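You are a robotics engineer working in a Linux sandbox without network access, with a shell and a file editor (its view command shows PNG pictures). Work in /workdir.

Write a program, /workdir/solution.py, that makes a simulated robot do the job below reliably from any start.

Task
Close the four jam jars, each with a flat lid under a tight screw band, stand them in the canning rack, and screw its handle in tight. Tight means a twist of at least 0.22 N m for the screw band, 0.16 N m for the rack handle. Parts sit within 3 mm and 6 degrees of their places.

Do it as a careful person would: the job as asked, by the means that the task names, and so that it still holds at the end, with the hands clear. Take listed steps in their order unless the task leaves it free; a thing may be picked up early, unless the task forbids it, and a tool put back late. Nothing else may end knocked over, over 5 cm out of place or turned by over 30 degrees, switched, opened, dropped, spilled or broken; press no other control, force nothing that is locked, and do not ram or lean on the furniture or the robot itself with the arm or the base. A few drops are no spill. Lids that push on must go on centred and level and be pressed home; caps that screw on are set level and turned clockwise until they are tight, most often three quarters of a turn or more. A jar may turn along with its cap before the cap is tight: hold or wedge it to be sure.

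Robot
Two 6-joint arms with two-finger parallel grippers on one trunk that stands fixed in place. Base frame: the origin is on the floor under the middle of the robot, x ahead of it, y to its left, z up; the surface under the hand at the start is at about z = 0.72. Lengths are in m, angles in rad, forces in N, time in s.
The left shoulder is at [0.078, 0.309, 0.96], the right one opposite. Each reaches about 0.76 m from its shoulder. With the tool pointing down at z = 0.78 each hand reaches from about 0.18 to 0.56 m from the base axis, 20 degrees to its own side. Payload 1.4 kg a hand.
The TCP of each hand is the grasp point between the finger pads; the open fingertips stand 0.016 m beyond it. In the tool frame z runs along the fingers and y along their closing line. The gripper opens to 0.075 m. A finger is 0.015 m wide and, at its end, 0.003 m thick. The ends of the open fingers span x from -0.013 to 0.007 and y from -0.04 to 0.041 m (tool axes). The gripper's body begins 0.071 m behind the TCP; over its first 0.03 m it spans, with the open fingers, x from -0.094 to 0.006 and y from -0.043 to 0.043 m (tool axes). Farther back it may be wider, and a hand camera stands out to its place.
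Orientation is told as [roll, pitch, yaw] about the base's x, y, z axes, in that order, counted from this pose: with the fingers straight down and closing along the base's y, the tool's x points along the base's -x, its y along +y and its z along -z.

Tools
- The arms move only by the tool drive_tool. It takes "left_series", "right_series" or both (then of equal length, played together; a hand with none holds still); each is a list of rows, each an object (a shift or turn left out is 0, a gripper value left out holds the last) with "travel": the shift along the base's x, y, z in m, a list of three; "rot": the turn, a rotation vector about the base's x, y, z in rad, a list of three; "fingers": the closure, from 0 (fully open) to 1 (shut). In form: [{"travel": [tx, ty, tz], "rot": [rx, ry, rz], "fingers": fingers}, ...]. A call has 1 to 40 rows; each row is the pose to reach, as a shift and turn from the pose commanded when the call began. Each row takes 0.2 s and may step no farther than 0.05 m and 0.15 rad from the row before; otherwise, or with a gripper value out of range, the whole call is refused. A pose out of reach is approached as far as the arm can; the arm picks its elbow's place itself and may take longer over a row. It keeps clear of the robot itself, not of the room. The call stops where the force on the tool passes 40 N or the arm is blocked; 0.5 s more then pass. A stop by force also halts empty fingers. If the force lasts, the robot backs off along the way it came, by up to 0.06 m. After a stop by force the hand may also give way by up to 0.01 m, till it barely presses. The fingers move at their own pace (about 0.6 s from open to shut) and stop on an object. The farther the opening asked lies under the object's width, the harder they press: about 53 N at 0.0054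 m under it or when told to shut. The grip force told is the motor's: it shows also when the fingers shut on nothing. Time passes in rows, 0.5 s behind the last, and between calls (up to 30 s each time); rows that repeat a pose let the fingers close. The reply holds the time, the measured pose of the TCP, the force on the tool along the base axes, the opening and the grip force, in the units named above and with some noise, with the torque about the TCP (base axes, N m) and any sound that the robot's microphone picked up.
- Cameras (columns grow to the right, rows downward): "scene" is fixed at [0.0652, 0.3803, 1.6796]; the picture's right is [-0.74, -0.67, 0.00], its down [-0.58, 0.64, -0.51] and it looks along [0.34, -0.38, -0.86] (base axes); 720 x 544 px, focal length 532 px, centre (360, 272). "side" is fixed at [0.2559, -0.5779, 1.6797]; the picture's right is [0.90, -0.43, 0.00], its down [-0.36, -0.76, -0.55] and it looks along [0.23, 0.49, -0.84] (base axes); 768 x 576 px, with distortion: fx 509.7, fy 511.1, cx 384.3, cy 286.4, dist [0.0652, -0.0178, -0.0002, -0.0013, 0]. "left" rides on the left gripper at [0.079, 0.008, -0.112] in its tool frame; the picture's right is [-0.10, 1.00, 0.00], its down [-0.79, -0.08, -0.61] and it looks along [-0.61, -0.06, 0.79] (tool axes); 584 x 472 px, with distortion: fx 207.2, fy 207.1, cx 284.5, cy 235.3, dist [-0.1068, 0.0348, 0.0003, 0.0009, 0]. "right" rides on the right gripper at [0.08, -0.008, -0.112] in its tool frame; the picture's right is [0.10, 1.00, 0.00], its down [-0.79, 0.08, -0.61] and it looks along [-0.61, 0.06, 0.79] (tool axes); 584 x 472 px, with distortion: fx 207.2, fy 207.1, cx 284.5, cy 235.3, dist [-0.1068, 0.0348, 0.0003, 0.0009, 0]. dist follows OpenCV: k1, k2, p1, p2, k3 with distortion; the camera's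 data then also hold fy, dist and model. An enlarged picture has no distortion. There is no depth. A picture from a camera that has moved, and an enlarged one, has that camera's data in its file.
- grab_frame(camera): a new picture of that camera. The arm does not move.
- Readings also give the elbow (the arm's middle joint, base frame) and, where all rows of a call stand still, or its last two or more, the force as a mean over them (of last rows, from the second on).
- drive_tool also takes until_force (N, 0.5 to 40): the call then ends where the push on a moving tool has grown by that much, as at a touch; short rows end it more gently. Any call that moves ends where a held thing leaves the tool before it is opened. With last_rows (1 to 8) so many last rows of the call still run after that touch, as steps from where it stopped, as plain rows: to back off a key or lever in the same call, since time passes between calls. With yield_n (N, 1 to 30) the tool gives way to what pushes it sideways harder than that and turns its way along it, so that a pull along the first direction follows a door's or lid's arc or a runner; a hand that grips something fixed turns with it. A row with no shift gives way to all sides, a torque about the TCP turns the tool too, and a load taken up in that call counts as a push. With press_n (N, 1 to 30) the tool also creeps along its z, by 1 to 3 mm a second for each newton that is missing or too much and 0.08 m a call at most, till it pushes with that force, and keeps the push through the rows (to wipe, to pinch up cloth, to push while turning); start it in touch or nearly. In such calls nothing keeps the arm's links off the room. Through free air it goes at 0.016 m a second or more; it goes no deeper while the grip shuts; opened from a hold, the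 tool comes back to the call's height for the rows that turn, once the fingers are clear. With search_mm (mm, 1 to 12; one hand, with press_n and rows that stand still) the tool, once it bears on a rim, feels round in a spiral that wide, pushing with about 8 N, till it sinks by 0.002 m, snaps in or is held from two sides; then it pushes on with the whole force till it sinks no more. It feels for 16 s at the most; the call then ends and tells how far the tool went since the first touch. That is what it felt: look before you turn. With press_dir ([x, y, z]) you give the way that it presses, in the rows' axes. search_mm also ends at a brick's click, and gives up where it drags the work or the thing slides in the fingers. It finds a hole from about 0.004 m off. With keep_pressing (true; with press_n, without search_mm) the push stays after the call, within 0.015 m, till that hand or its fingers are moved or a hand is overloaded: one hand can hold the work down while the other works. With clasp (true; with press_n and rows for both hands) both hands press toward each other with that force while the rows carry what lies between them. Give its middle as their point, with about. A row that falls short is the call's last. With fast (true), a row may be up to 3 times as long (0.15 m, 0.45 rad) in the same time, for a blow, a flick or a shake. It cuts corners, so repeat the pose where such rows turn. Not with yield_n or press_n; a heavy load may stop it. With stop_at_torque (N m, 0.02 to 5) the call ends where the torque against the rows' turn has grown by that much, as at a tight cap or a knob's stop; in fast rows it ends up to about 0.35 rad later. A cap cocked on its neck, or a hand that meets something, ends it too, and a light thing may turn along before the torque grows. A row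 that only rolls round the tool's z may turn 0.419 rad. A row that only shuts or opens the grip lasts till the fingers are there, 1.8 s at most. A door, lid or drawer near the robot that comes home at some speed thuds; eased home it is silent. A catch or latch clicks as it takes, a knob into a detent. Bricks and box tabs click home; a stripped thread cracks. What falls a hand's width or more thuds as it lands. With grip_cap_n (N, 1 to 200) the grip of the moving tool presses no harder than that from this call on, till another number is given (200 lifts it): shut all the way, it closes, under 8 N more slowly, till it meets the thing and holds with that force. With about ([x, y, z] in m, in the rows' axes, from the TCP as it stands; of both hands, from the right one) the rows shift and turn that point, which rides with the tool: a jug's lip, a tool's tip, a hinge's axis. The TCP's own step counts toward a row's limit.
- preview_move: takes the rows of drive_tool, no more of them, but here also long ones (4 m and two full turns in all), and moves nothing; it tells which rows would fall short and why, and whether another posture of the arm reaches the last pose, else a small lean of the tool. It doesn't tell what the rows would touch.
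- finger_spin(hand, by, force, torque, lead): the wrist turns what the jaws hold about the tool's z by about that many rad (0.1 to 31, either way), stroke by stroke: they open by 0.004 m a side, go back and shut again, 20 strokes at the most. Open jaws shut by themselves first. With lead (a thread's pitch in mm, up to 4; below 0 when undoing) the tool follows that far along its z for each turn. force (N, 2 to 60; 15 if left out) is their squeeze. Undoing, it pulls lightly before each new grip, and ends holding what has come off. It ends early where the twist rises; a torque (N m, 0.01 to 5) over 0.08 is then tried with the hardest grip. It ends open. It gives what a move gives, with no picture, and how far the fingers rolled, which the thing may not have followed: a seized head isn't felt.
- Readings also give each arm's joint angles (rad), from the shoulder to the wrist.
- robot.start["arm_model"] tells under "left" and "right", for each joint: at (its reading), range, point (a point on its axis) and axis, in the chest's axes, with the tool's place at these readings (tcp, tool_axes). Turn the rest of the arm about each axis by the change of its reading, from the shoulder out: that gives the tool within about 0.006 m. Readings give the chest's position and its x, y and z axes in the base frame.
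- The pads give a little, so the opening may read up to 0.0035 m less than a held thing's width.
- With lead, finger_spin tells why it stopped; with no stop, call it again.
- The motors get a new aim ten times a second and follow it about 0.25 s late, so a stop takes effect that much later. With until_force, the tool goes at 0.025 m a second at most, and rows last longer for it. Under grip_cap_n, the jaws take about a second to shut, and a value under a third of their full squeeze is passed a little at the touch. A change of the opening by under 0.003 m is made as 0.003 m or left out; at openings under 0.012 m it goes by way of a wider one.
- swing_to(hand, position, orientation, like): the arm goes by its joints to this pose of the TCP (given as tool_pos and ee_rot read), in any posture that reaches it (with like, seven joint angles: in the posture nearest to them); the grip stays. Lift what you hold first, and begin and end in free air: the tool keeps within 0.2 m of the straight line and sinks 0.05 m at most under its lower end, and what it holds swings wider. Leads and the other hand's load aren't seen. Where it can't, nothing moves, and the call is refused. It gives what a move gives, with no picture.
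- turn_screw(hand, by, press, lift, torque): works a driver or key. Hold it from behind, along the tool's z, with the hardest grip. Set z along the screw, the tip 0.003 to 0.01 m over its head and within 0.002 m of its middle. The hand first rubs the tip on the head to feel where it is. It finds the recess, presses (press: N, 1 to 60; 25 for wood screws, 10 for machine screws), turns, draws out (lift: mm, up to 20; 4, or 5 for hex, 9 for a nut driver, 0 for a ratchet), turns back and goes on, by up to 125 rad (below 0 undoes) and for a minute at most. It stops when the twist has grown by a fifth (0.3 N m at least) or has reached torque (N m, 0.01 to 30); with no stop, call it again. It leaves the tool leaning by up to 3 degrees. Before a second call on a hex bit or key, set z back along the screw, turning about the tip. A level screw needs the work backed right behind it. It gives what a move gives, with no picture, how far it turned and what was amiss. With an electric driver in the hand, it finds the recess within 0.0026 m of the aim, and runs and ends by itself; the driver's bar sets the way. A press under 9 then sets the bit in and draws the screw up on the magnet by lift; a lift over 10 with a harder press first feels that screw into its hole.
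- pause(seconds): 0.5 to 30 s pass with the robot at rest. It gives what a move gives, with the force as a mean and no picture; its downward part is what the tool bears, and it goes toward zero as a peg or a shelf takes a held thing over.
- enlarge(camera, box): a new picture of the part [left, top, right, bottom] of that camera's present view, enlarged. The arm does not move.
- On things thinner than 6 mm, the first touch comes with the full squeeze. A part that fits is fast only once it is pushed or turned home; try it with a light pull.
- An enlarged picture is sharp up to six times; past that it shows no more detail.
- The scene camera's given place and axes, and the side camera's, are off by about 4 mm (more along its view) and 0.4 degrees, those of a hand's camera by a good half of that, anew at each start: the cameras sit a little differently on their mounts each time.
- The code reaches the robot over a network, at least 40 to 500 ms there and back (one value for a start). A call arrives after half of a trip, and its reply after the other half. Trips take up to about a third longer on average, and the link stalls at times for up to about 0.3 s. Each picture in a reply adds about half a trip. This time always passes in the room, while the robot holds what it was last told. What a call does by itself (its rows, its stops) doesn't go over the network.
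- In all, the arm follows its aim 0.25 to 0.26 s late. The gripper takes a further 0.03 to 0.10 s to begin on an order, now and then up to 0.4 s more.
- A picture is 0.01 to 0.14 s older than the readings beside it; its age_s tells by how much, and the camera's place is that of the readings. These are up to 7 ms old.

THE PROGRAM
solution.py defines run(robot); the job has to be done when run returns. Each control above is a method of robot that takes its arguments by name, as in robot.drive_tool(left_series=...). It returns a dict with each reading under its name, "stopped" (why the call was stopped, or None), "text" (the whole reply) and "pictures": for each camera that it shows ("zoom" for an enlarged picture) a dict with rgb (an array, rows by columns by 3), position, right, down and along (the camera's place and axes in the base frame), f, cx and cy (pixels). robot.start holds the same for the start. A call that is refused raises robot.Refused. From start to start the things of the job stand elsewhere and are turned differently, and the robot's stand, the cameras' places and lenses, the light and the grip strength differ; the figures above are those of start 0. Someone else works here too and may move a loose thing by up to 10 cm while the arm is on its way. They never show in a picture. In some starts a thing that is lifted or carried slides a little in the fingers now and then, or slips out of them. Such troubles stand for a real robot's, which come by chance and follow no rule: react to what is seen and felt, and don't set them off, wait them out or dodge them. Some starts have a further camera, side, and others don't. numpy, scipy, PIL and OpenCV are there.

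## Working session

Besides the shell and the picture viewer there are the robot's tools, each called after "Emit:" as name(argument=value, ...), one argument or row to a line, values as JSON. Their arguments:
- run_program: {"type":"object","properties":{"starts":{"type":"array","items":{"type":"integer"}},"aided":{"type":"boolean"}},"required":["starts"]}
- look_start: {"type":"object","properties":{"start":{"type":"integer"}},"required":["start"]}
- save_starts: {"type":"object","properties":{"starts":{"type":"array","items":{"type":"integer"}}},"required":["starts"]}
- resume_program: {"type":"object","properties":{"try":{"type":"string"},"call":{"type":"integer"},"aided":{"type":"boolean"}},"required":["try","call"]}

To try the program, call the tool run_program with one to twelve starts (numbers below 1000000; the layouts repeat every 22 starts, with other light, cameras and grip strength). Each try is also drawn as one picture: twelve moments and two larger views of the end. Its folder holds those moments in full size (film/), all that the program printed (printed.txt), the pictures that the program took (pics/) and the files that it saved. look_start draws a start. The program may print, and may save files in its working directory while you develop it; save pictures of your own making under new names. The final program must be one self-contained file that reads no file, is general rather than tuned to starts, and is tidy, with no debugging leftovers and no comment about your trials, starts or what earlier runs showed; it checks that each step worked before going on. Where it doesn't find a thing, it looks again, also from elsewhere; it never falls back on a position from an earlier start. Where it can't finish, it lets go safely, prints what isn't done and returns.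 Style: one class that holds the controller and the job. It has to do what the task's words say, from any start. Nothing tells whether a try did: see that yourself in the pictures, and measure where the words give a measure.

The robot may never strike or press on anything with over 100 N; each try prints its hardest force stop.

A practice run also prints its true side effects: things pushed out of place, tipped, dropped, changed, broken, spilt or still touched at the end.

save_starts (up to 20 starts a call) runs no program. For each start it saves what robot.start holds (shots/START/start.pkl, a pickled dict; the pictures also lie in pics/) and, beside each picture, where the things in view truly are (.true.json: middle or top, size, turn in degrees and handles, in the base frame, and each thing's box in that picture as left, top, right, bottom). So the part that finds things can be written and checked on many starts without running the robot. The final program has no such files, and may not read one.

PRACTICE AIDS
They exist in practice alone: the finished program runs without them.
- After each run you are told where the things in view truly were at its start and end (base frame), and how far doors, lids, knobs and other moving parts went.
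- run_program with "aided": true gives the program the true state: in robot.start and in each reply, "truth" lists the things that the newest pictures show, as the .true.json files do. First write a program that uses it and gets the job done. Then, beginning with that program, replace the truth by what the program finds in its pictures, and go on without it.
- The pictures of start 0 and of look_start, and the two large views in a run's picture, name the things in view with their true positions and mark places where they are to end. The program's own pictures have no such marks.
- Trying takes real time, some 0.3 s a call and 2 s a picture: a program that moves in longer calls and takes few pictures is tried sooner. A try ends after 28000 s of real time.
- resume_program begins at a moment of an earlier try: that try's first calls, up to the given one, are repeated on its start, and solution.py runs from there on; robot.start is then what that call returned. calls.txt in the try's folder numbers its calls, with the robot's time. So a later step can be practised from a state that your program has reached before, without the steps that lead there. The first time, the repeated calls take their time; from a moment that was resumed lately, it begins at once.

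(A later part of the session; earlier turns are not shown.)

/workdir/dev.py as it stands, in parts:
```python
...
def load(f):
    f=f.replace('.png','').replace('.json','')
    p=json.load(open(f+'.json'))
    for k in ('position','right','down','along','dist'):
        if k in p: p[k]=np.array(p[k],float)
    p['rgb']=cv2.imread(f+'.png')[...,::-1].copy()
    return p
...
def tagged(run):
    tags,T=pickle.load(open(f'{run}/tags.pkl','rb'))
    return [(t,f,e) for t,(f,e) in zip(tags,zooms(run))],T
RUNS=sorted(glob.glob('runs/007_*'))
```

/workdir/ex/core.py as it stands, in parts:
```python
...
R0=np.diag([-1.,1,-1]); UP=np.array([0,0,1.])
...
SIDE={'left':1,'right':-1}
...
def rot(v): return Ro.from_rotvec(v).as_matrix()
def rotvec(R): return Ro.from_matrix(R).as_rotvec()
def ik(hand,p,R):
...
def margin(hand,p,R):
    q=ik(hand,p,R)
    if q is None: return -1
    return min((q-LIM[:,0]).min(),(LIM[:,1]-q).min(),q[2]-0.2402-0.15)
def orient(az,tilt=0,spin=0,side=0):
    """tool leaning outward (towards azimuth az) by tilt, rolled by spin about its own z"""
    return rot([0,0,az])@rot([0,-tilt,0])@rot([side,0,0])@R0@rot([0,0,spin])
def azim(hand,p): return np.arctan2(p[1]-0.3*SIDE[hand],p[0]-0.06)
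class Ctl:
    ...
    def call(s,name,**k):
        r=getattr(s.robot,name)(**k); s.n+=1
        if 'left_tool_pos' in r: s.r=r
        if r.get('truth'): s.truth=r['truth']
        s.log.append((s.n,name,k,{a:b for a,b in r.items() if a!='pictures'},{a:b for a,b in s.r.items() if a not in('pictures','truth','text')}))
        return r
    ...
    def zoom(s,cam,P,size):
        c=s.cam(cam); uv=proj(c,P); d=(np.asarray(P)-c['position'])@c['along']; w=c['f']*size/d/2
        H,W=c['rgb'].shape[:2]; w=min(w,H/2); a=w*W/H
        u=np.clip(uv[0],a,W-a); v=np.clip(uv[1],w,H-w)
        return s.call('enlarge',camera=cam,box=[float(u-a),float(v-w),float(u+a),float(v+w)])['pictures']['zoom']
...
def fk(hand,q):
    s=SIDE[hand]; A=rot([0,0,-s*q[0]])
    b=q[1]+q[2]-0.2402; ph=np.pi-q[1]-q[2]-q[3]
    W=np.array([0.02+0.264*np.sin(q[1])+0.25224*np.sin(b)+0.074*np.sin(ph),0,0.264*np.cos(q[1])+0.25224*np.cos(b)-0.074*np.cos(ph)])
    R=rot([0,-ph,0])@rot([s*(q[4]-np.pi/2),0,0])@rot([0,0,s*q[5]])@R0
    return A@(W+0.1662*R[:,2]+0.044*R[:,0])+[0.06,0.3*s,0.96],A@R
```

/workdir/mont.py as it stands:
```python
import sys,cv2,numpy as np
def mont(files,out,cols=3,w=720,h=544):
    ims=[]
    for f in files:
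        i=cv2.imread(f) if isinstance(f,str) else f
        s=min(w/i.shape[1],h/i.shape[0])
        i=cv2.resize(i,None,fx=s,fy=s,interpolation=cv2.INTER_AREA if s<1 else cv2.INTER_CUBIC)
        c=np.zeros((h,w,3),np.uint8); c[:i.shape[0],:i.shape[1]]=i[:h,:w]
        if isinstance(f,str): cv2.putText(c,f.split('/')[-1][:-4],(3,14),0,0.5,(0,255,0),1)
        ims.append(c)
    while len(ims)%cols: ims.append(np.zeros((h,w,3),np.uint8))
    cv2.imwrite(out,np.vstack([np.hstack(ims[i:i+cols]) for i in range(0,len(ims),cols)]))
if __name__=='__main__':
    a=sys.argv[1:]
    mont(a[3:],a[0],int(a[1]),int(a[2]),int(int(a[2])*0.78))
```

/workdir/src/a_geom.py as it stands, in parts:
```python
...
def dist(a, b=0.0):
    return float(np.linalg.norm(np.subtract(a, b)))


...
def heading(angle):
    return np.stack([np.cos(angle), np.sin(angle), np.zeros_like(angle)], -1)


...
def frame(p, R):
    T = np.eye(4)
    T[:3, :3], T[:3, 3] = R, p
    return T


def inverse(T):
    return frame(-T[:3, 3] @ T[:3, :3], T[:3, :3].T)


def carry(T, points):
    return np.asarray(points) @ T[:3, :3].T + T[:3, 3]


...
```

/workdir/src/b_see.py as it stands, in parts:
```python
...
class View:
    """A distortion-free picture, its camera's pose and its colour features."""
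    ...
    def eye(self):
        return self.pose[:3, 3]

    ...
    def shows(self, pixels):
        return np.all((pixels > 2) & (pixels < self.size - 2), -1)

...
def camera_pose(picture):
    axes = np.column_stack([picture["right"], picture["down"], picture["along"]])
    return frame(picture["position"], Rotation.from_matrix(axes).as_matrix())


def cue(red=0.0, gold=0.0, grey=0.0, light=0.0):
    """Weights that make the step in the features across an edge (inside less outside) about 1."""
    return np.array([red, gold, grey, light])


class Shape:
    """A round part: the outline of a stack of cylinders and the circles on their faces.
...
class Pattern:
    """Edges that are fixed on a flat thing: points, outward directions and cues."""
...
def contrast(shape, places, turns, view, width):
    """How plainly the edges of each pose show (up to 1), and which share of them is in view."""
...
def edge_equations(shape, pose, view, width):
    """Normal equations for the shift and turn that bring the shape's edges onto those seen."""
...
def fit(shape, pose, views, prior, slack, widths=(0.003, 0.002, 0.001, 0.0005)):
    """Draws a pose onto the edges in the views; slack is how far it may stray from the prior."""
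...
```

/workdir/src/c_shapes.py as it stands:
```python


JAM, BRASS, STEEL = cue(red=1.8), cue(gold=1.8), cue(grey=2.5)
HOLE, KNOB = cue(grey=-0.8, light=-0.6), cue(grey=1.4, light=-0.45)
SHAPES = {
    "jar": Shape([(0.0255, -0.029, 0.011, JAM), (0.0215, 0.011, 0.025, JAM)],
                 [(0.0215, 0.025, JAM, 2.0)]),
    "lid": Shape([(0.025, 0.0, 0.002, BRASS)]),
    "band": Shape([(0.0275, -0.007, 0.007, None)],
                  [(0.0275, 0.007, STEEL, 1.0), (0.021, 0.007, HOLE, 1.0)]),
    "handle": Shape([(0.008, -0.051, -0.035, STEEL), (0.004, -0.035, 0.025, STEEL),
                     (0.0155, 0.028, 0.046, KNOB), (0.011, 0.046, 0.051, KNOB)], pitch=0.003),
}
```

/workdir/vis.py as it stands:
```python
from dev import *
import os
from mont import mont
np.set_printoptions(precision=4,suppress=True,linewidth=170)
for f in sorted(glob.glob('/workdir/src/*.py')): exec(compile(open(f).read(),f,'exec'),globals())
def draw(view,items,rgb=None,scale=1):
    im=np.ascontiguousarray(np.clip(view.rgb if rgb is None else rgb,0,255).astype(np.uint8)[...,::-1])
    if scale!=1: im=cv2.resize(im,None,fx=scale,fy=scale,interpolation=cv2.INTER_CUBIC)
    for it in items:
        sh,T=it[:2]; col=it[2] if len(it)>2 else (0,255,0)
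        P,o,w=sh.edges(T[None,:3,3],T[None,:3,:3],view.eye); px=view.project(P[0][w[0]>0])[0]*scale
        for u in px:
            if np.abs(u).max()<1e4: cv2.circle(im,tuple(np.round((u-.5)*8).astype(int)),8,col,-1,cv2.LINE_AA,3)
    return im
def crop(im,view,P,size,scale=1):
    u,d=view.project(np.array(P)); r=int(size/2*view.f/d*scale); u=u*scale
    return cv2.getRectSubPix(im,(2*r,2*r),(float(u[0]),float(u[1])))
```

View /workdir/v/m.png

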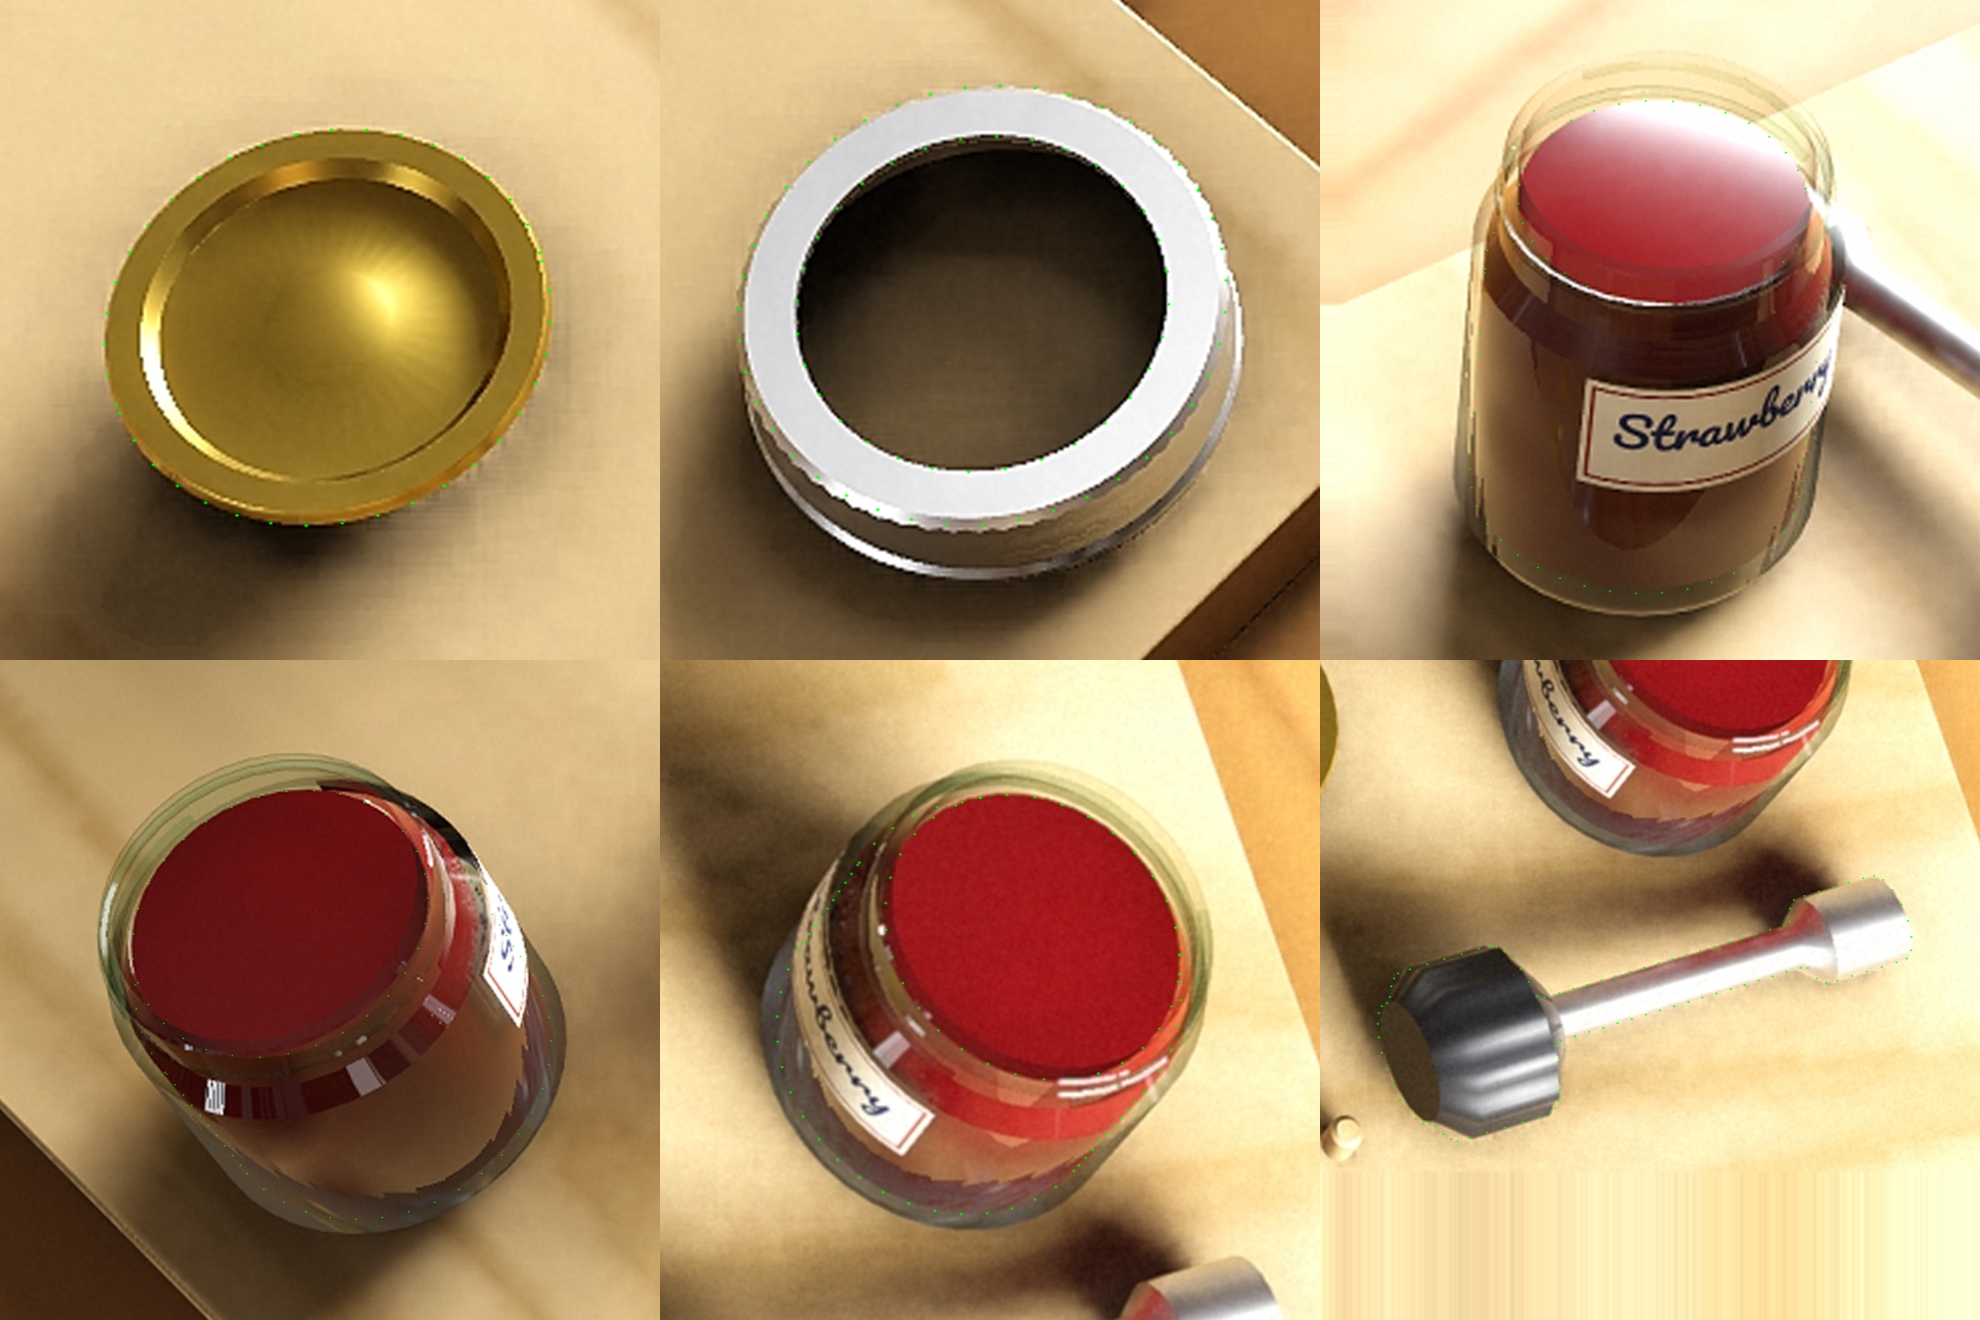

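```bash
cd /workdir && cat >> src/b_see.py <<'E'


def judge(shape, pose, views, width=0.001):
    """The contrast of one pose, as a mean over the views by how much of it each shows."""
    found = [contrast(shape, pose[None, :3, 3], pose[None, :3, :3], view,
                      max(width, 1.5 * dist(pose[:3, 3], view.eye) / view.f)) for view in views]
    score, share = np.array(found)[..., 0].T
    return float(score @ share / max(share.sum(), 0.7))


def scatter(pose, slack, count):
    """Poses drawn at random round one."""
    noise = np.random.default_rng(count).uniform(-1, 1, (count, 6)) * slack
    noise[0] = 0
    return pose[:3, 3] + noise[:, :3], rot(noise[:, 3:]) @ pose[:3, :3]


def search(shape, places, turns, views, slack, width=0.003, tries=4):
    """Refines the most promising of many poses; gives the best one and its contrast."""
    scores = 0
    for view in views:
        score, share = contrast(shape, places, turns, view, width)
        scores = scores + score * np.minimum(1, share / 0.7)
    starts = [frame(places[i], turns[i]) for i in np.argsort(-scores)[:tries]]
    widths = np.geomspace(width, 0.0005, 4)
    poses = [fit(shape, start, views, start, slack, widths) for start in starts]
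    return max(((pose, judge(shape, pose, views)) for pose in poses), key=lambda found: found[1])
E
cat >> src/c_shapes.py <<'E'
PLATE = Shape([(0.098, -0.004, 0.0, STEEL)], pitch=0.012)
HOLE_PLACES = np.vstack([r * heading(np.arange(n) * 2 * np.pi / n)
                         for r, n in ((0.026, 8), (0.046, 16), (0.066, 20), (0.085, 28))])
HOLE_RIM = np.tile(heading(np.arange(6) * np.pi / 3), (len(HOLE_PLACES), 1))
HOLES = Pattern(np.repeat(HOLE_PLACES, 6, 0) + 0.003 * HOLE_RIM, HOLE_RIM,
                np.tile(cue(light=-0.9), (len(HOLE_RIM), 1)))


def fit_rack(views, guess, shift, turn, yaw):
    """The rack's pose near a guess: first by its plate's rim, then by the pattern of its holes."""
    slack = np.array([shift, shift, shift, turn, turn, 1e-4])
    pose, _ = search(PLATE, *scatter(guess, slack, 800), views, slack, width=0.008, tries=2)
    fine = [0.002, 0.002, 0.001, 0.01, 0.01, yaw]
    return search(HOLES, *scatter(pose, fine, 300), views, slack + [0, 0, 0, 0, 0, 0.05], tries=2)
E
cat > t2.py <<'E'
from vis import *
import importlib.util,time
sp=importlib.util.spec_from_file_location('core','ex/core.py'); core=importlib.util.module_from_spec(sp); sp.loader.exec_module(core)
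DQ=np.radians([0,2,-3,4.3,0,0]); DB=np.array([0.010,0,0])
out=[]; ims=[]
for r in RUNS:
    Z,T=tagged(r); rk=[t for t in T if 'canning' in t['name']][0]
    G=frame([*rk['centre'][:2],0.724],rot([0,0,np.radians(rk['yaw'])]))
    for tag,f,e in Z:
        h=e[2]['camera']; p=load(f); v=View(p); q=None; X=None
        if h!='scene':
            rd=e[4]; Tt=frame(rd[h+'_tool_pos'],Rotation.from_euler('xyz',rd[h+'_ee_rot']).as_matrix()@core.R0)
            q=core.ik(h,Tt[:3,3],Tt[:3,:3]); X=inverse(Tt)@v.pose
            pp,RR=core.fk(h,q+DQ); v.pose=frame(pp+DB,RR)@X
        s,share=contrast(HOLES,G[None,:3,3],G[None,:3,:3],v,.002)
        rec=dict(run=r,h=h,q=q,X=X,f=f,tag=tag,V=v.pose.copy(),G=G)
        if share[0]>0.45:
            t0=time.time()
            F,sc=fit_rack([v],G,0.025 if h!='scene' else 0.015,0.08,0.08)
            A,b=edge_equations(HOLES,F,v,0.0005)
            rec.update(F=F,sc=sc,A=A)
            if r in RUNS[:2]: print(h,tag[0],'%.2f %.2f d=%.2f'%(share[0],sc,dist(v.eye,G[:3,3])),(F[:3,3]-G[:3,3])*1e3,np.degrees(rotvec(F[:3,:3]@G[:3,:3].T)).round(2),np.round(np.sqrt(np.diag(np.linalg.inv(A)))[[0,2,3]]*[1e3,1e3,57],2),round(time.time()-t0,2))
        out.append(rec)
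pickle.dump(out,open('cal.pkl','wb'))
print(np.sort([round(o['sc'],2) for o in out if 'sc' in o]))
E
python3 t2.py
```

```text
scene scene 1.00 0.86 d=1.14 [ 4.1385 -2.5563 -1.6714] [ 0.17 -0.11  0.39] [0.47 1.04 0.14] 0.13
scene scene 0.91 0.85 d=1.14 [ 4.0918 -2.5164 -1.6884] [ 0.11 -0.06  0.36] [0.45 0.99 0.14] 0.11
left survey 1.00 0.67 d=0.40 [-4.0248  6.6607 -2.14  ] [ 1.58  0.07 -1.9 ] [0.2  0.89 0.3 ] 0.12
left survey 1.00 0.60 d=0.35 [ 5.5994 -3.6941  4.2371] [ 0.34 -0.37 -2.13] [0.41 0.78 0.39] 0.12
left survey 1.00 0.82 d=0.35 [ 5.4969 -3.6453  5.1307] [ 0.5  -0.33 -1.99] [0.22 0.42 0.19] 0.11
left rack 0.93 0.90 d=0.26 [ 5.9668 -1.0858  3.6615] [ 0.71 -0.56 -1.65] [0.11 0.23 0.15] 0.12
left rack 1.00 0.84 d=0.36 [ -0.7091 -10.6017   4.8382] [ 0.15  0.49 -2.33] [0.18 0.26 0.09] 0.12
left rack 1.00 0.81 d=0.32 [  0.0221 -13.2014   6.7251] [ 0.28  0.31 -2.61] [0.1  0.28 0.13] 0.12
left rack 1.00 0.81 d=0.32 [ 1.7424 -7.56    4.685 ] [ 0.49  0.11 -2.12] [0.18 0.27 0.12] 0.12
left rack 1.00 0.75 d=0.39 [-1.646   3.1384 -1.4885] [ 0.72 -0.64 -1.93] [0.08 0.3  0.1 ] 0.12
left rack 0.45 0.66 d=0.21 [ 8.8541 -3.0101  3.2423] [ 1.17 -1.15 -1.16] [0.28 0.44 0.29] 0.11
right survey 0.86 0.86 d=0.33 [ 6.3818 -5.4009 -1.0833] [-1.75 -0.79  1.78] [0.21 0.7  0.36] 0.12
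right survey 0.57 0.79 d=0.33 [ 6.2132 -5.0358 -0.8229] [-1.75 -0.91  1.78] [0.2  0.6  0.27] 0.12
right survey 0.73 0.76 d=0.34 [10.7448  4.8296  6.5779] [-0.91 -1.38  1.7 ] [0.43 0.82 0.35] 0.11
right survey 0.46 0.58 d=0.34 [11.807   5.2414  7.471 ] [-0.71 -1.61  1.71] [0.4  0.84 0.33] 0.12
right rack 0.93 0.86 d=0.25 [9.8047 3.5127 4.6612] [-1.29 -1.56  1.58] [0.1  0.19 0.12] 0.13
right rack 1.00 0.86 d=0.37 [6.562  7.0848 6.0872] [-0.93 -0.91  2.26] [0.19 0.22 0.08] 0.12
right rack 1.00 0.79 d=0.32 [6.7986 5.1687 4.9928] [-1.23 -0.74  2.04] [0.17 0.23 0.1 ] 0.13
right rack 1.00 0.77 d=0.32 [ 8.4118 10.645   8.508 ] [-0.78 -1.22  2.48] [0.11 0.24 0.11] 0.12
right rack 1.00 0.85 d=0.37 [ 5.5909 -6.1836 -3.2205] [-1.76 -0.93  1.64] [0.14 0.27 0.09] 0.13
scene scene 0.85 0.79 d=1.07 [ 9.5428 -5.3418  1.2333] [-0.02 -0.32 -0.13] [0.79 1.18 0.11] 0.12
scene scene 1.00 0.80 d=1.07 [ 9.1265 -5.9737  0.5681] [-0.04 -0.33 -0.11] [0.61 0.94 0.1 ] 0.12
scene scene 0.84 0.78 d=1.07 [ 9.2682 -5.9251  0.7096] [-0.08 -0.39 -0.07] [1.26 1.86 0.16] 0.11
left survey 1.00 0.28 d=0.46 [-12.8804  -0.3103  -9.9259] [-0.78  5.76  0.48] [0.89 1.81 0.51] 0.11
left survey 0.66 0.58 d=0.46 [-12.8501  -0.3185 -10.1142] [-0.67  5.72  0.56] [0.93 1.63 0.3 ] 0.11
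left survey 1.00 0.29 d=0.42 [-13.7024  17.1124 -24.4571] [1.37 5.38 0.64] [1.36 1.86 0.62] 0.11
left survey 1.00 0.69 d=0.42 [-14.459   17.6945 -23.5347] [1.45 5.64 0.54] [0.5  0.69 0.19] 0.12
right survey 0.51 0.47 d=0.45 [-10.4525   7.0054   0.155 ] [ 1.07  3.1  -0.64] [1.95 3.25 0.62] 0.12
right survey 1.00 0.84 d=0.35 [-13.5291  -5.9169  -5.8394] [-0.4   3.43 -0.78] [0.32 0.64 0.27] 0.11
right survey 1.00 0.86 d=0.35 [-13.2242  -6.1952  -5.7273] [-0.42  3.43 -0.78] [0.18 0.35 0.15] 0.13
right survey 0.74 0.72 d=0.40 [-11.2199 -16.4983  -6.006 ] [-1.59  2.86 -0.87] [1.27 1.67 0.43] 0.11
right rack 0.87 0.93 d=0.25 [-10.5241  -6.0844  -4.8297] [-0.42  3.23 -0.84] [0.11 0.23 0.15] 0.12
right rack 1.00 0.83 d=0.36 [-8.4349 -5.025  -4.8093] [-0.56  3.51 -0.93] [0.19 0.23 0.08] 0.13
right rack 1.00 0.83 d=0.32 [-5.5891 -2.5254 -4.7134] [-0.25  3.5  -1.18] [0.15 0.23 0.09] 0.12
right rack 1.00 0.82 d=0.32 [-4.5226 -8.5706 -5.0343] [-0.67  3.37 -0.78] [0.11 0.23 0.11] 0.13
right rack 1.00 0.80 d=0.39 [-7.6829  1.4473  2.0348] [ 1.23  3.41 -0.95] [0.16 0.26 0.08] 0.12
[0.05 0.28 0.29 0.29 0.33 0.42 0.47 0.51 0.56 0.58 0.58 0.6  0.61 0.61 0.62 0.62 0.63 0.63 0.64 0.64 0.66 0.67 0.67 0.67 0.69 0.72 0.72 0.72 0.73 0.73 0.73 0.73 0.74
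 0.74 0.75 0.75 0.76 0.76 0.76 0.77 0.77 0.77 0.77 0.77 0.78 0.78 0.78 0.78 0.78 0.78 0.78 0.78 0.78 0.79 0.79 0.79 0.79 0.79 0.79 0.79 0.79 0.79 0.79 0.79 0.79 0.79
 0.79 0.79 0.8  0.8  0.8  0.8  0.8  0.8  0.8  0.8  0.8  0.81 0.81 0.81 0.81 0.81 0.81 0.81 0.81 0.81 0.82 0.82 0.82 0.82 0.82 0.82 0.82 0.82 0.82 0.82 0.82 0.83 0.83
 0.83 0.83 0.83 0.83 0.83 0.83 0.83 0.83 0.83 0.83 0.83 0.83 0.83 0.83 0.83 0.83 0.83 0.84 0.84 0.84 0.84 0.84 0.84 0.84 0.84 0.84 0.84 0.84 0.84 0.84 0.84 0.85 0.85
 0.85 0.85 0.85 0.85 0.85 0.85 0.85 0.85 0.86 0.86 0.86 0.86 0.86 0.86 0.86 0.86 0.86 0.86 0.86 0.86 0.86 0.86 0.86 0.86 0.86 0.86 0.87 0.87 0.87 0.87 0.87 0.87 0.87
 0.87 0.88 0.88 0.88 0.88 0.88 0.88 0.88 0.89 0.89 0.89 0.89 0.89 0.9  0.9  0.91 0.92 0.92 0.92 0.92 0.93 0.94]
```

```bash
cd /workdir && cat > ex/e5.py <<'E'
def run(robot):
    c=Ctl(robot); out=[]; rng=np.random.default_rng(1)
    rk=[t for t in c.truth if 'canning' in t['name']][0]
    G=frame([*rk['centre'][:2],0.724],rot([0,0,np.radians(rk['yaw'])]))
    try:
        for h in SIDE:
            s=SIDE[h]; E=np.eye(4); first=True
            st=robot.start; X=inverse(frame(st[h+'_tool_pos'],Ro.from_euler('xyz',st[h+'_ee_rot']).as_matrix()@R0))@camera_pose(st['pictures'][h])
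            a0=azim(h,G[:3,3]); n=0; last=None
            while n<55:
                az=a0+s*rng.uniform(-0.15,0.85); r=rng.uniform(.24,.62); z=rng.uniform(.87,1.0); tilt=rng.uniform(-.2,.8); spin=rng.uniform(-1.7,1.7)*(rng.random()<.7); side=rng.uniform(-.5,.5)*(rng.random()<.5)
                p=np.array([.06+r*np.cos(az),.3*s+r*np.sin(az),z]); R=orient(az,tilt,spin,side)
                if margin(h,p,R)<0.15 or p[0]<.3 or p[0]>.6 or p[1]*s<-.08: continue
                q=ik(h,p,R); C=frame(p,R)@X; l=carry(inverse(C),G[:3,3])
                if l[2]<0.1 or abs(l[0]/l[2])>.9 or not -.8<l[1]/l[2]<(-.15 if abs(l[0]/l[2])<.6 else .3) or np.linalg.norm(l)>.42 or (C[2,3]-.724)/np.linalg.norm(l)<.6: continue
                q0=ik(h,*c.pose(h)); P0,Ra=c.pose(h); rows=[]; k=3
                while True:
                    path=[fk(h,q0+(q-q0)*i/k) for i in range(k+1)]
                    if all(dist(a[0],b[0])<.048 and dist(rotvec(a[1]@b[1].T))<.145 for a,b in zip(path,path[1:])): break
                    k+=1
                if k>38 or max(dist(rotvec(b[1]@Ra.T)) for b in path)>2.6: continue
                rep=c.call('drive_tool',**{h+'_series':[{'travel':list(b[0]-P0),'rot':list(rotvec(b[1]@Ra.T))} for b in path[1:]+path[-1:]]})
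                Tt=frame(*c.pose(h)); pic=c.zoom(h,G[:3,3],0.25); v=View(pic)
                F,sc=fit_rack([v],G,0.035,0.12,0.12); n+=1
                A,b=edge_equations(HOLES,F,v,0.0005)
                out.append(dict(h=h,q=ik(h,*c.pose(h)),q0=q0,X=inverse(Tt)@v.pose,X0=X,V=v.pose,G=G,F=F,sc=sc,A=A,text=rep['text']))
            p=np.array([.3,.42*s,1.0]); q=ik(h,p,orient(azim(h,p))); robot.swing_to(hand=h,position=list(p),orientation=[0,0,float(azim(h,p))]); c.call('pause',seconds=.5)
    finally: pickle.dump(out,open('cal.pkl','wb'))
    print(np.sort([round(o['sc'],2) for o in out])[:8])
E
cat ex/core.py src/a_geom.py src/b_see.py src/c_shapes.py ex/e5.py > solution.py
```

```text
(no output)
```

Emit:
run_program(
  starts=[0,12,48,17],
  aided=true,
)

```text
start 0: the program ran to its end; ended at 298 s after 224 calls; force stops 0; side effects: none; picture: runs/008_start0/film.png
truly, at the start (base frame, m): canning rack middle [0.492, -0.06, 0.737], turned -177.0 degrees; strawberry jam jar middle [0.679, 0.146, 0.769], turned -15.0 degrees; flat lid middle [0.555, 0.155, 0.747], turned -89.0 degrees; strawberry jam jar middle [0.576, 0.321, 0.769], turned -4.0 degrees; flat lid middle [0.554, 0.235, 0.747], turned -89.0 degrees; strawberry jam jar middle [0.634, -0.426, 0.769], turned -111.0 degrees; flat lid middle [0.577, -0.314, 0.747], turned -106.0 degrees; strawberry jam jar middle [0.475, -0.223, 0.769], turned -42.0 degrees; flat lid middle [0.554, -0.391, 0.747], turned -106.0 degrees; screw band middle [0.459, 0.136, 0.743], turned -18.0 degrees; screw band middle [0.432, 0.314, 0.743], turned 22.0 degrees; screw band middle [0.442, -0.467, 0.743], turned -46.0 degrees; screw band middle [0.432, -0.308, 0.741], turned -45.0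 degrees; rack handle middle [0.602, -0.472, 0.749], turned 75.0 degrees; jam jar board middle [0.56, -0.388, 0.733], turned -106.0 degrees; jam jar board middle [0.559, 0.23, 0.732], turned -89.0 degrees
truly, at the end (base frame, m): canning rack middle [0.492, -0.06, 0.737], turned -177.0 degrees; strawberry jam jar middle [0.679, 0.146, 0.769], turned -15.0 degrees; flat lid middle [0.555, 0.155, 0.747], turned -89.0 degrees; strawberry jam jar middle [0.576, 0.321, 0.769], turned -4.0 degrees; flat lid middle [0.554, 0.235, 0.747], turned -89.0 degrees; strawberry jam jar middle [0.634, -0.426, 0.769], turned -111.0 degrees; flat lid middle [0.577, -0.314, 0.747], turned -106.0 degrees; strawberry jam jar middle [0.475, -0.223, 0.769], turned -42.0 degrees; flat lid middle [0.554, -0.391, 0.747], turned -106.0 degrees; screw band middle [0.459, 0.136, 0.743], turned -18.0 degrees; screw band middle [0.432, 0.314, 0.743], turned 22.0 degrees; screw band middle [0.442, -0.467, 0.743], turned -46.0 degrees; screw band middle [0.432, -0.308, 0.741], turned -45.0 degrees; rack handle middle [0.602, -0.472, 0.749], turned 75.0 degrees; jam jar board middle [0.56, -0.388, 0.733], turned -106.0 degrees; jam jar board middle [0.559, 0.23, 0.732], turned -89.0 degrees
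[0.63 0.68 0.7  0.74 0.74 0.75 0.75 0.77]

start 12: the program ran to its end; ended at 375 s after 224 calls; force stops 0; side effects: none; picture: runs/008_start12/film.png
truly, at the start (base frame, m): canning rack middle [0.595, -0.113, 0.737], turned -17.0 degrees; strawberry jam jar middle [0.659, 0.081, 0.769], turned 159.0 degrees; flat lid middle [0.558, 0.105, 0.747], turned -90.0 degrees; strawberry jam jar middle [0.699, 0.197, 0.769], turned 10.0 degrees; flat lid middle [0.558, 0.185, 0.747], turned -90.0 degrees; strawberry jam jar middle [0.72, -0.319, 0.759], turned -19.0 degrees; flat lid middle [0.531, -0.346, 0.747], turned -87.0 degrees; strawberry jam jar middle [0.67, -0.459, 0.769], turned -177.0 degrees; flat lid middle [0.535, -0.426, 0.747], turned -87.0 degrees; screw band middle [0.416, 0.065, 0.738], turned -110.0 degrees; screw band middle [0.58, 0.264, 0.743], turned 6.0 degrees; screw band middle [0.355, -0.367, 0.727], turned -132.0 degrees; screw band middle [0.361, -0.465, 0.727], turned -134.0 degrees; rack handle middle [0.472, -0.529, 0.749], turned 111.0 degrees; jam jar board middle [0.54, -0.42, 0.733], turned -87.0 degrees; yellow t-shirt middle [0.571, -0.751, 0.752], its own corners (two of the hem, then the upper outer ends) [[0.484, -0.759, 0.722], [0.557, -0.746, 0.721], [0.617, -0.85, 0.721], [0.513, -0.675, 0.721]], the middle of its top edge [0.659, -0.774, 0.722], 21% lying open
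truly, at the end (base frame, m): canning rack middle [0.595, -0.113, 0.737], turned -17.0 degrees; strawberry jam jar middle [0.659, 0.081, 0.769], turned 159.0 degrees; flat lid middle [0.558, 0.105, 0.747], turned -90.0 degrees; strawberry jam jar middle [0.699, 0.197, 0.769], turned 10.0 degrees; flat lid middle [0.558, 0.185, 0.747], turned -90.0 degrees; strawberry jam jar middle [0.72, -0.319, 0.759], turned -19.0 degrees; flat lid middle [0.531, -0.346, 0.747], turned -87.0 degrees; strawberry jam jar middle [0.67, -0.459, 0.769], turned -177.0 degrees; flat lid middle [0.535, -0.426, 0.747], turned -87.0 degrees; screw band middle [0.416, 0.065, 0.738], turned -110.0 degrees; screw band middle [0.58, 0.264, 0.743], turned 6.0 degrees; screw band middle [0.355, -0.367, 0.727], turned -132.0 degrees; screw band middle [0.361, -0.465, 0.727], turned -134.0 degrees; rack handle middle [0.472, -0.529, 0.749], turned 111.0 degrees; jam jar board middle [0.54, -0.42, 0.733], turned -87.0 degrees
[0.71 0.72 0.73 0.75 0.75 0.75 0.75 0.76]

start 48: the program ran to its end; ended at 299 s after 224 calls; force stops 0; side effects: none; picture: runs/008_start48/film.png
truly, at the start (base frame, m): canning rack middle [0.421, -0.066, 0.737], turned -45.0 degrees; strawberry jam jar middle [0.625, -0.082, 0.753], turned -82.0 degrees; flat lid middle [0.509, 0.157, 0.747], turned -87.0 degrees; strawberry jam jar middle [0.714, 0.245, 0.747], turned 95.0 degrees; flat lid middle [0.505, 0.237, 0.747], turned -87.0 degrees; strawberry jam jar middle [0.757, -0.403, 0.747], turned -92.0 degrees; flat lid middle [0.561, -0.3, 0.747], turned -92.0 degrees; strawberry jam jar middle [0.476, -0.499, 0.769], turned -68.0 degrees; flat lid middle [0.557, -0.38, 0.747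], turned -92.0 degrees; screw band middle [0.408, 0.14, 0.743], turned -3.0 degrees; screw band middle [0.415, 0.309, 0.743], turned -62.0 degrees; screw band middle [0.452, -0.274, 0.743], turned 14.0 degrees; screw band middle [0.392, -0.374, 0.727], turned 128.0 degrees; rack handle middle [0.631, -0.427, 0.749], turned -137.0 degrees; jam jar board middle [0.51, 0.232, 0.732], turned -87.0 degrees
truly, at the end (base frame, m): canning rack middle [0.421, -0.066, 0.737], turned -45.0 degrees; strawberry jam jar middle [0.625, -0.082, 0.753], turned -82.0 degrees; flat lid middle [0.509, 0.157, 0.747], turned -87.0 degrees; strawberry jam jar middle [0.714, 0.245, 0.747], turned 95.0 degrees; flat lid middle [0.505, 0.237, 0.747], turned -87.0 degrees; strawberry jam jar middle [0.757, -0.403, 0.747], turned -92.0 degrees; flat lid middle [0.561, -0.3, 0.747], turned -92.0 degrees; strawberry jam jar middle [0.476, -0.499, 0.769], turned -68.0 degrees; flat lid middle [0.557, -0.38, 0.747], turned -92.0 degrees; screw band middle [0.408, 0.14, 0.743], turned -3.0 degrees; screw band middle [0.415, 0.309, 0.743], turned -62.0 degrees; screw band middle [0.452, -0.274, 0.743], turned 14.0 degrees; screw band middle [0.392, -0.374, 0.727], turned 128.0 degrees; rack handle middle [0.631, -0.427, 0.749], turned -137.0 degrees; jam jar board middle [0.562, -0.375, 0.733], turned -92.0 degrees; jam jar board middle [0.51, 0.232, 0.732], turned -87.0 degrees
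[0.17 0.72 0.73 0.75 0.76 0.76 0.76 0.77]

start 17: the program ran to its end; ended at 362 s after 224 calls; force stops 0; side effects: none; picture: runs/008_start17/film.png
truly, at the start (base frame, m): canning rack middle [0.573, -0.058, 0.737], turned -65.0 degrees; strawberry jam jar middle [0.732, 0.141, 0.747], turned 87.0 degrees; flat lid middle [0.54, 0.163, 0.747], turned -91.0 degrees; strawberry jam jar middle [0.443, 0.329, 0.769], turned 39.0 degrees; flat lid middle [0.541, 0.243, 0.747], turned -91.0 degrees; strawberry jam jar middle [0.657, -0.257, 0.769], turned -25.0 degrees; flat lid middle [0.55, -0.268, 0.747], turned -90.0 degrees; strawberry jam jar middle [0.613, -0.533, 0.747], turned 177.0 degrees; flat lid middle [0.55, -0.348, 0.747], turned -90.0 degrees; screw band middle [0.37, 0.086, 0.727], turned -172.0 degrees; screw band middle [0.458, 0.244, 0.743], turned -91.0 degrees; screw band middle [0.393, -0.293, 0.736], turned 172.0 degrees; screw band middle [0.431, -0.375, 0.743], turned 164.0 degrees; rack handle middle [0.536, -0.419, 0.749], turned 101.0 degrees; jam jar board middle [0.546, 0.238, 0.732], turned -91.0 degrees; jam jar board middle [0.555, -0.343, 0.733], turned -90.0 degrees
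truly, at the end (base frame, m): canning rack middle [0.573, -0.058, 0.737], turned -65.0 degrees; strawberry jam jar middle [0.732, 0.141, 0.747], turned 87.0 degrees; flat lid middle [0.54, 0.163, 0.747], turned -91.0 degrees; strawberry jam jar middle [0.443, 0.329, 0.769], turned 39.0 degrees; flat lid middle [0.541, 0.243, 0.747], turned -91.0 degrees; strawberry jam jar middle [0.657, -0.257, 0.769], turned -25.0 degrees; flat lid middle [0.55, -0.268, 0.747], turned -90.0 degrees; strawberry jam jar middle [0.613, -0.533, 0.747], turned 177.0 degrees; flat lid middle [0.55, -0.348, 0.747], turned -90.0 degrees; screw band middle [0.37, 0.086, 0.727], turned -172.0 degrees; screw band middle [0.458, 0.244, 0.743], turned -91.0 degrees; screw band middle [0.393, -0.293, 0.736], turned 172.0 degrees; screw band middle [0.431, -0.375, 0.743], turned 164.0 degrees; rack handle middle [0.536, -0.419, 0.749], turned 101.0 degrees; jam jar board middle [0.555, -0.343, 0.733], turned -90.0 degrees; jam jar board middle [0.546, 0.238, 0.732], turned -91.0 degrees
[0.22 0.47 0.65 0.72 0.73 0.73 0.74 0.74]
```

```bash
cd /workdir && cat > t3.py <<'E'
from vis import *
import importlib.util,time
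from scipy.optimize import least_squares
sp=importlib.util.spec_from_file_location('core','ex/core.py'); core=importlib.util.module_from_spec(sp); sp.loader.exec_module(core)
def fkv(h,q,L=np.zeros(8)):
    s=core.SIDE[h]; N=len(q); z=np.zeros(N); A=rot(np.c_[z,z,-s*q[:,0]])
    b=q[:,1]+q[:,2]-0.2402; ph=np.pi-q[:,1]-q[:,2]-q[:,3]
    W=np.c_[0.02+L[0]+(0.264+L[1])*np.sin(q[:,1])+(0.25224+L[2])*np.sin(b)+(0.074+L[3])*np.sin(ph),z+L[4],(0.264+L[1])*np.cos(q[:,1])+(0.25224+L[2])*np.cos(b)-(0.074+L[3])*np.cos(ph)]
    R=rot(np.c_[z,-ph,z])@rot(np.c_[s*(q[:,4]-np.pi/2),z,z])@rot(np.c_[z,z,s*q[:,5]])@core.R0
    T=np.tile(np.eye(4),(N,1,1)); T[:,:3,3]=(A@(W+0.1662*R[:,:,2]+0.044*R[:,:,0])[...,None])[...,0]+[0.06,0.3*s,0.96]; T[:,:3,:3]=A@R
    return T
def E(v): return frame(v[:3],rot(v[3:]))
d=np.pi/180
def feats(h,q,q0):
    b=q[:,1]+q[:,2]-0.2402; ph=np.pi-q[:,1]-q[:,2]-q[:,3]; T=fkv(h,q); s=core.SIDE[h]
    return b,ph
PR=dict(off=[3*d]*6,base=[.01]*3+[1*d]*3,mount=[.003]*3+[.3*d]*3,rack=[.0005,.0005,.0002,.02*d,.02*d,.3*d],gain=[1.5*d]*6,curv=[1*d]*6,sag=[2*d]*6,back=[.3*d]*6,link=[.003]*5+[1e-6]*3,cub=[1*d]*6)
def model(h,P,q,q0,X):
    g=lambda k:P.get(k,np.zeros(len(PR[k])))
    qm=q-[0.3,0.6,1.2,0.9,1.57,0]; b,ph=feats(h,q,q0)
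    qq=q+g('off')+g('gain')*qm+g('curv')*qm**2+g('cub')*qm**3+g('back')*np.sign(q-q0); k=g('sag')
    qq[:,1]+=k[0]*np.sin(q[:,1])+k[1]*np.sin(b); qq[:,2]+=k[2]*np.sin(b)+k[3]*np.sin(ph); qq[:,3]+=k[4]*np.sin(ph); qq[:,4]+=k[5]*np.cos(q[:,4])
    B=frame([0.06,0.3*core.SIDE[h],.96],np.eye(3))
    return B@E(g('base'))@inverse(B)@fkv(h,qq,g('link'))@E(g('mount'))@X
def resid(h,P,O):
    q=np.array([o['q'] for o in O]); q0=np.array([o['q0'] for o in O]); X=np.array([o['X'] for o in O])
    C=model(h,P,q,q0,X); Fh=C@np.array([inverse(o['V'])@o['F'] for o in O]); G=O[0]['G']@E(P.get('rack',np.zeros(6)))
    return np.c_[Fh[:,:3,3]-G[:3,3],rotvec(Fh[:,:3,:3]@G[:3,:3].T)]
def solve(h,O,keys,sp=.0007,sr=.15*d):
    sig=np.concatenate([PR[k] for k in keys]); idx=np.cumsum([len(PR[k]) for k in keys])[:-1]
    un=lambda x:dict(zip(keys,np.split(x*sig,idx)))
    r=least_squares(lambda x:np.r_[(resid(h,un(x),O)/([sp]*3+[sr]*3)).ravel(),x],np.zeros(len(sig)))
    return un(r.x)
D={(r,h):[o for o in pickle.load(open(r+'/cal.pkl','rb')) if o['h']==h and o['sc']>.6] for r in sorted(glob.glob('runs/008_*')) for h in core.SIDE}
if __name__=='__main__':
  base=['off','base','mount','rack']
  for keys in (['off','mount','rack'],base,base+['sag'],base+['gain'],base+['back'],base+['link'],base+['gain','curv'],base+['gain','curv','cub'],base+['gain','sag'],base+['gain','sag','curv','back','link','cub']):
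    res=[]
    for (r,h),O in D.items():
        P=solve(h,O,keys); e=resid(h,P,O); res.append([np.sqrt((e[:,:3]**2).sum(1).mean())*1e3,np.sqrt((e[:,3:]**2).sum(1).mean())/d])
    print(keys[4:] or keys,np.round(np.array(res).T,2).tolist())
E
python3 t3.py
```

```text
['off', 'mount', 'rack'] [[2.2, 2.22, 1.96, 1.59, 2.63, 2.33, 1.72, 1.73], [0.37, 0.31, 0.27, 0.26, 0.33, 0.27, 0.28, 0.34]]
['off', 'base', 'mount', 'rack'] [[1.42, 1.61, 1.73, 1.43, 1.8, 1.64, 1.27, 1.29], [0.26, 0.3, 0.26, 0.27, 0.26, 0.24, 0.24, 0.28]]
['sag'] [[1.27, 1.36, 1.67, 1.27, 1.72, 1.53, 1.16, 1.16], [0.19, 0.21, 0.2, 0.2, 0.2, 0.19, 0.19, 0.22]]
['gain'] [[1.31, 1.36, 1.65, 1.31, 1.64, 1.55, 1.13, 1.18], [0.19, 0.2, 0.18, 0.18, 0.18, 0.18, 0.17, 0.22]]
['back'] [[0.96, 0.93, 0.81, 0.91, 1.25, 0.75, 0.59, 0.84], [0.2, 0.23, 0.14, 0.2, 0.18, 0.16, 0.15, 0.2]]
['link'] [[1.27, 1.4, 1.69, 1.28, 1.64, 1.55, 1.13, 1.18], [0.25, 0.29, 0.24, 0.26, 0.24, 0.23, 0.22, 0.27]]
['gain', 'curv'] [[1.27, 1.3, 1.65, 1.24, 1.59, 1.54, 1.1, 1.14], [0.18, 0.2, 0.18, 0.17, 0.17, 0.18, 0.16, 0.21]]
['gain', 'curv', 'cub'] [[1.26, 1.26, 1.63, 1.23, 1.49, 1.49, 1.09, 1.06], [0.18, 0.19, 0.18, 0.17, 0.17, 0.18, 0.16, 0.21]]
['gain', 'sag'] [[1.22, 1.28, 1.63, 1.25, 1.57, 1.51, 1.11, 1.12], [0.17, 0.19, 0.17, 0.17, 0.17, 0.18, 0.16, 0.2]]
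['gain', 'sag', 'curv', 'back', 'link', 'cub'] [[0.7, 0.58, 0.62, 0.57, 0.95, 0.54, 0.46, 0.6], [0.12, 0.11, 0.07, 0.08, 0.1, 0.08, 0.09, 0.13]]
```

```bash
cd /workdir && cat > t4.py <<'E'
from t3 import *
for keys in (['off','mount','rack','sag','back'],['off','mount','rack','sag','back','base'],['off','mount','rack','gain','back']):
    res=[];PP=[]
    for (r,h),O in D.items():
        P=solve(h,O,keys); e=resid(h,P,O); res.append([np.sqrt((e[:,:3]**2).sum(1).mean())*1e3,np.sqrt((e[:,3:]**2).sum(1).mean())/d]); PP.append(P)
    print(keys,np.round(np.array(res).T,2).tolist())
    if 'gain' in keys: continue
    for k in keys:
        if k=='rack' or ('base' in keys and k not in('base','off')): continue
        a=np.array([P[k] for P in PP]); a=a*([1e3]*3+[1/d]*3 if k in('mount','base') else 1/d)
        print(k); print(a.round(2))
E
python3 t4.py
```

```text
['off', 'mount', 'rack', 'sag', 'back'] [[1.64, 1.45, 1.08, 0.82, 1.91, 1.38, 1.04, 1.04], [0.32, 0.24, 0.17, 0.15, 0.28, 0.22, 0.21, 0.27]]
off
[[-0.98  0.01 -0.49  2.01 -0.25  2.62]
 [-1.4   1.24 -0.98  3.19 -1.29  1.75]
 [ 1.11  0.15 -0.12 -2.5   2.01 -1.7 ]
 [ 0.32 -0.48 -0.09 -0.68  0.61 -0.43]
 [-1.71  1.31  0.91  2.95 -1.97  3.61]
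 [-0.09  0.89 -1.06  1.98  0.7  -1.91]
 [ 1.06 -0.01 -0.1  -1.65  2.52  3.18]
 [ 0.79 -0.8  -0.08 -2.41  0.62 -1.91]]
mount
[[-0.12  0.16  1.83 -0.07  0.23 -0.03]
 [-0.55  0.08  2.39 -0.18  0.15  0.02]
 [ 3.47  1.12 -1.17 -0.17  0.04  0.01]
 [-3.67 -0.06  3.99 -0.09  0.13 -0.  ]
 [ 4.52 -0.19 -7.65  0.02 -0.26 -0.03]
 [-2.22 -0.42  1.2   0.21  0.05 -0.02]
 [ 0.79 -1.79  1.9  -0.03  0.09 -0.02]
 [-1.98 -0.8  -1.78 -0.08 -0.13 -0.01]]
sag
[[-0.03  0.66  0.41  0.26  0.34  0.07]
 [-0.06 -0.52  0.39  0.27  0.45  0.22]
 [ 0.53 -1.06  1.09  0.12  0.27  0.08]
 [ 0.4  -0.14  0.75  0.2   0.59  0.29]
 [-0.06 -0.07 -1.77  0.14  0.42  0.04]
 [-0.01 -0.23  0.47  0.39  0.27  0.15]
 [ 0.52 -0.47  0.73  0.17  0.38  0.22]
 [ 0.61 -0.21  1.35 -0.08  0.73  0.08]]
back
[[-0.14 -0.03 -0.01 -0.05  0.01 -0.02]
 [-0.18 -0.05 -0.02 -0.03 -0.07 -0.07]
 [-0.15 -0.03 -0.03 -0.03 -0.1  -0.04]
 [-0.13 -0.05  0.    0.   -0.05 -0.06]
 [-0.19 -0.02 -0.01 -0.02 -0.07 -0.07]
 [-0.18 -0.08 -0.01  0.   -0.08 -0.04]
 [-0.13 -0.02 -0.01 -0.01 -0.05 -0.07]
 [-0.13 -0.01  0.   -0.03 -0.08 -0.03]]
['off', 'mount', 'rack', 'sag', 'back', 'base'] [[0.82, 0.71, 0.68, 0.68, 1.2, 0.58, 0.49, 0.69], [0.13, 0.13, 0.08, 0.1, 0.13, 0.09, 0.09, 0.15]]
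off
[[ 0.15 -0.17  0.76  2.27 -0.87  2.75]
 [-0.65 -0.73  0.79  3.72 -1.58  1.8 ]
 [ 0.08  0.67 -0.53 -2.41  1.57 -1.54]
 [ 0.56 -0.3   0.11 -0.43  0.56 -0.39]
 [-0.59  0.93  0.73  3.   -2.64  3.82]
 [ 0.12 -0.04  0.41  2.16  0.4  -1.78]
 [ 0.66  0.6  -0.24 -1.34  2.09  3.32]
 [ 0.06 -0.44  0.52 -1.91  0.37 -1.85]]
base
[[ 11.04   5.53  -2.45   0.23  -1.28  -0.02]
 [ 11.81  -0.31  -5.6   -0.15  -0.8   -0.07]
 [-13.04  -5.29   2.57   0.02  -0.97  -0.01]
 [  0.99  -2.71  -2.05   0.15  -0.81   0.06]
 [ 12.09   6.01  -2.21   0.25  -1.39   0.07]
 [  9.63   2.03  -4.34  -0.11  -0.98   0.01]
 [ -5.43   0.38  -0.26   0.05  -0.94  -0.07]
 [ -7.6    2.92  -1.6   -0.04  -0.99   0.01]]
['off', 'mount', 'rack', 'gain', 'back'] [[1.62, 1.38, 1.08, 0.88, 1.91, 1.16, 1.09, 1.1], [0.34, 0.29, 0.17, 0.16, 0.31, 0.28, 0.21, 0.27]]
```

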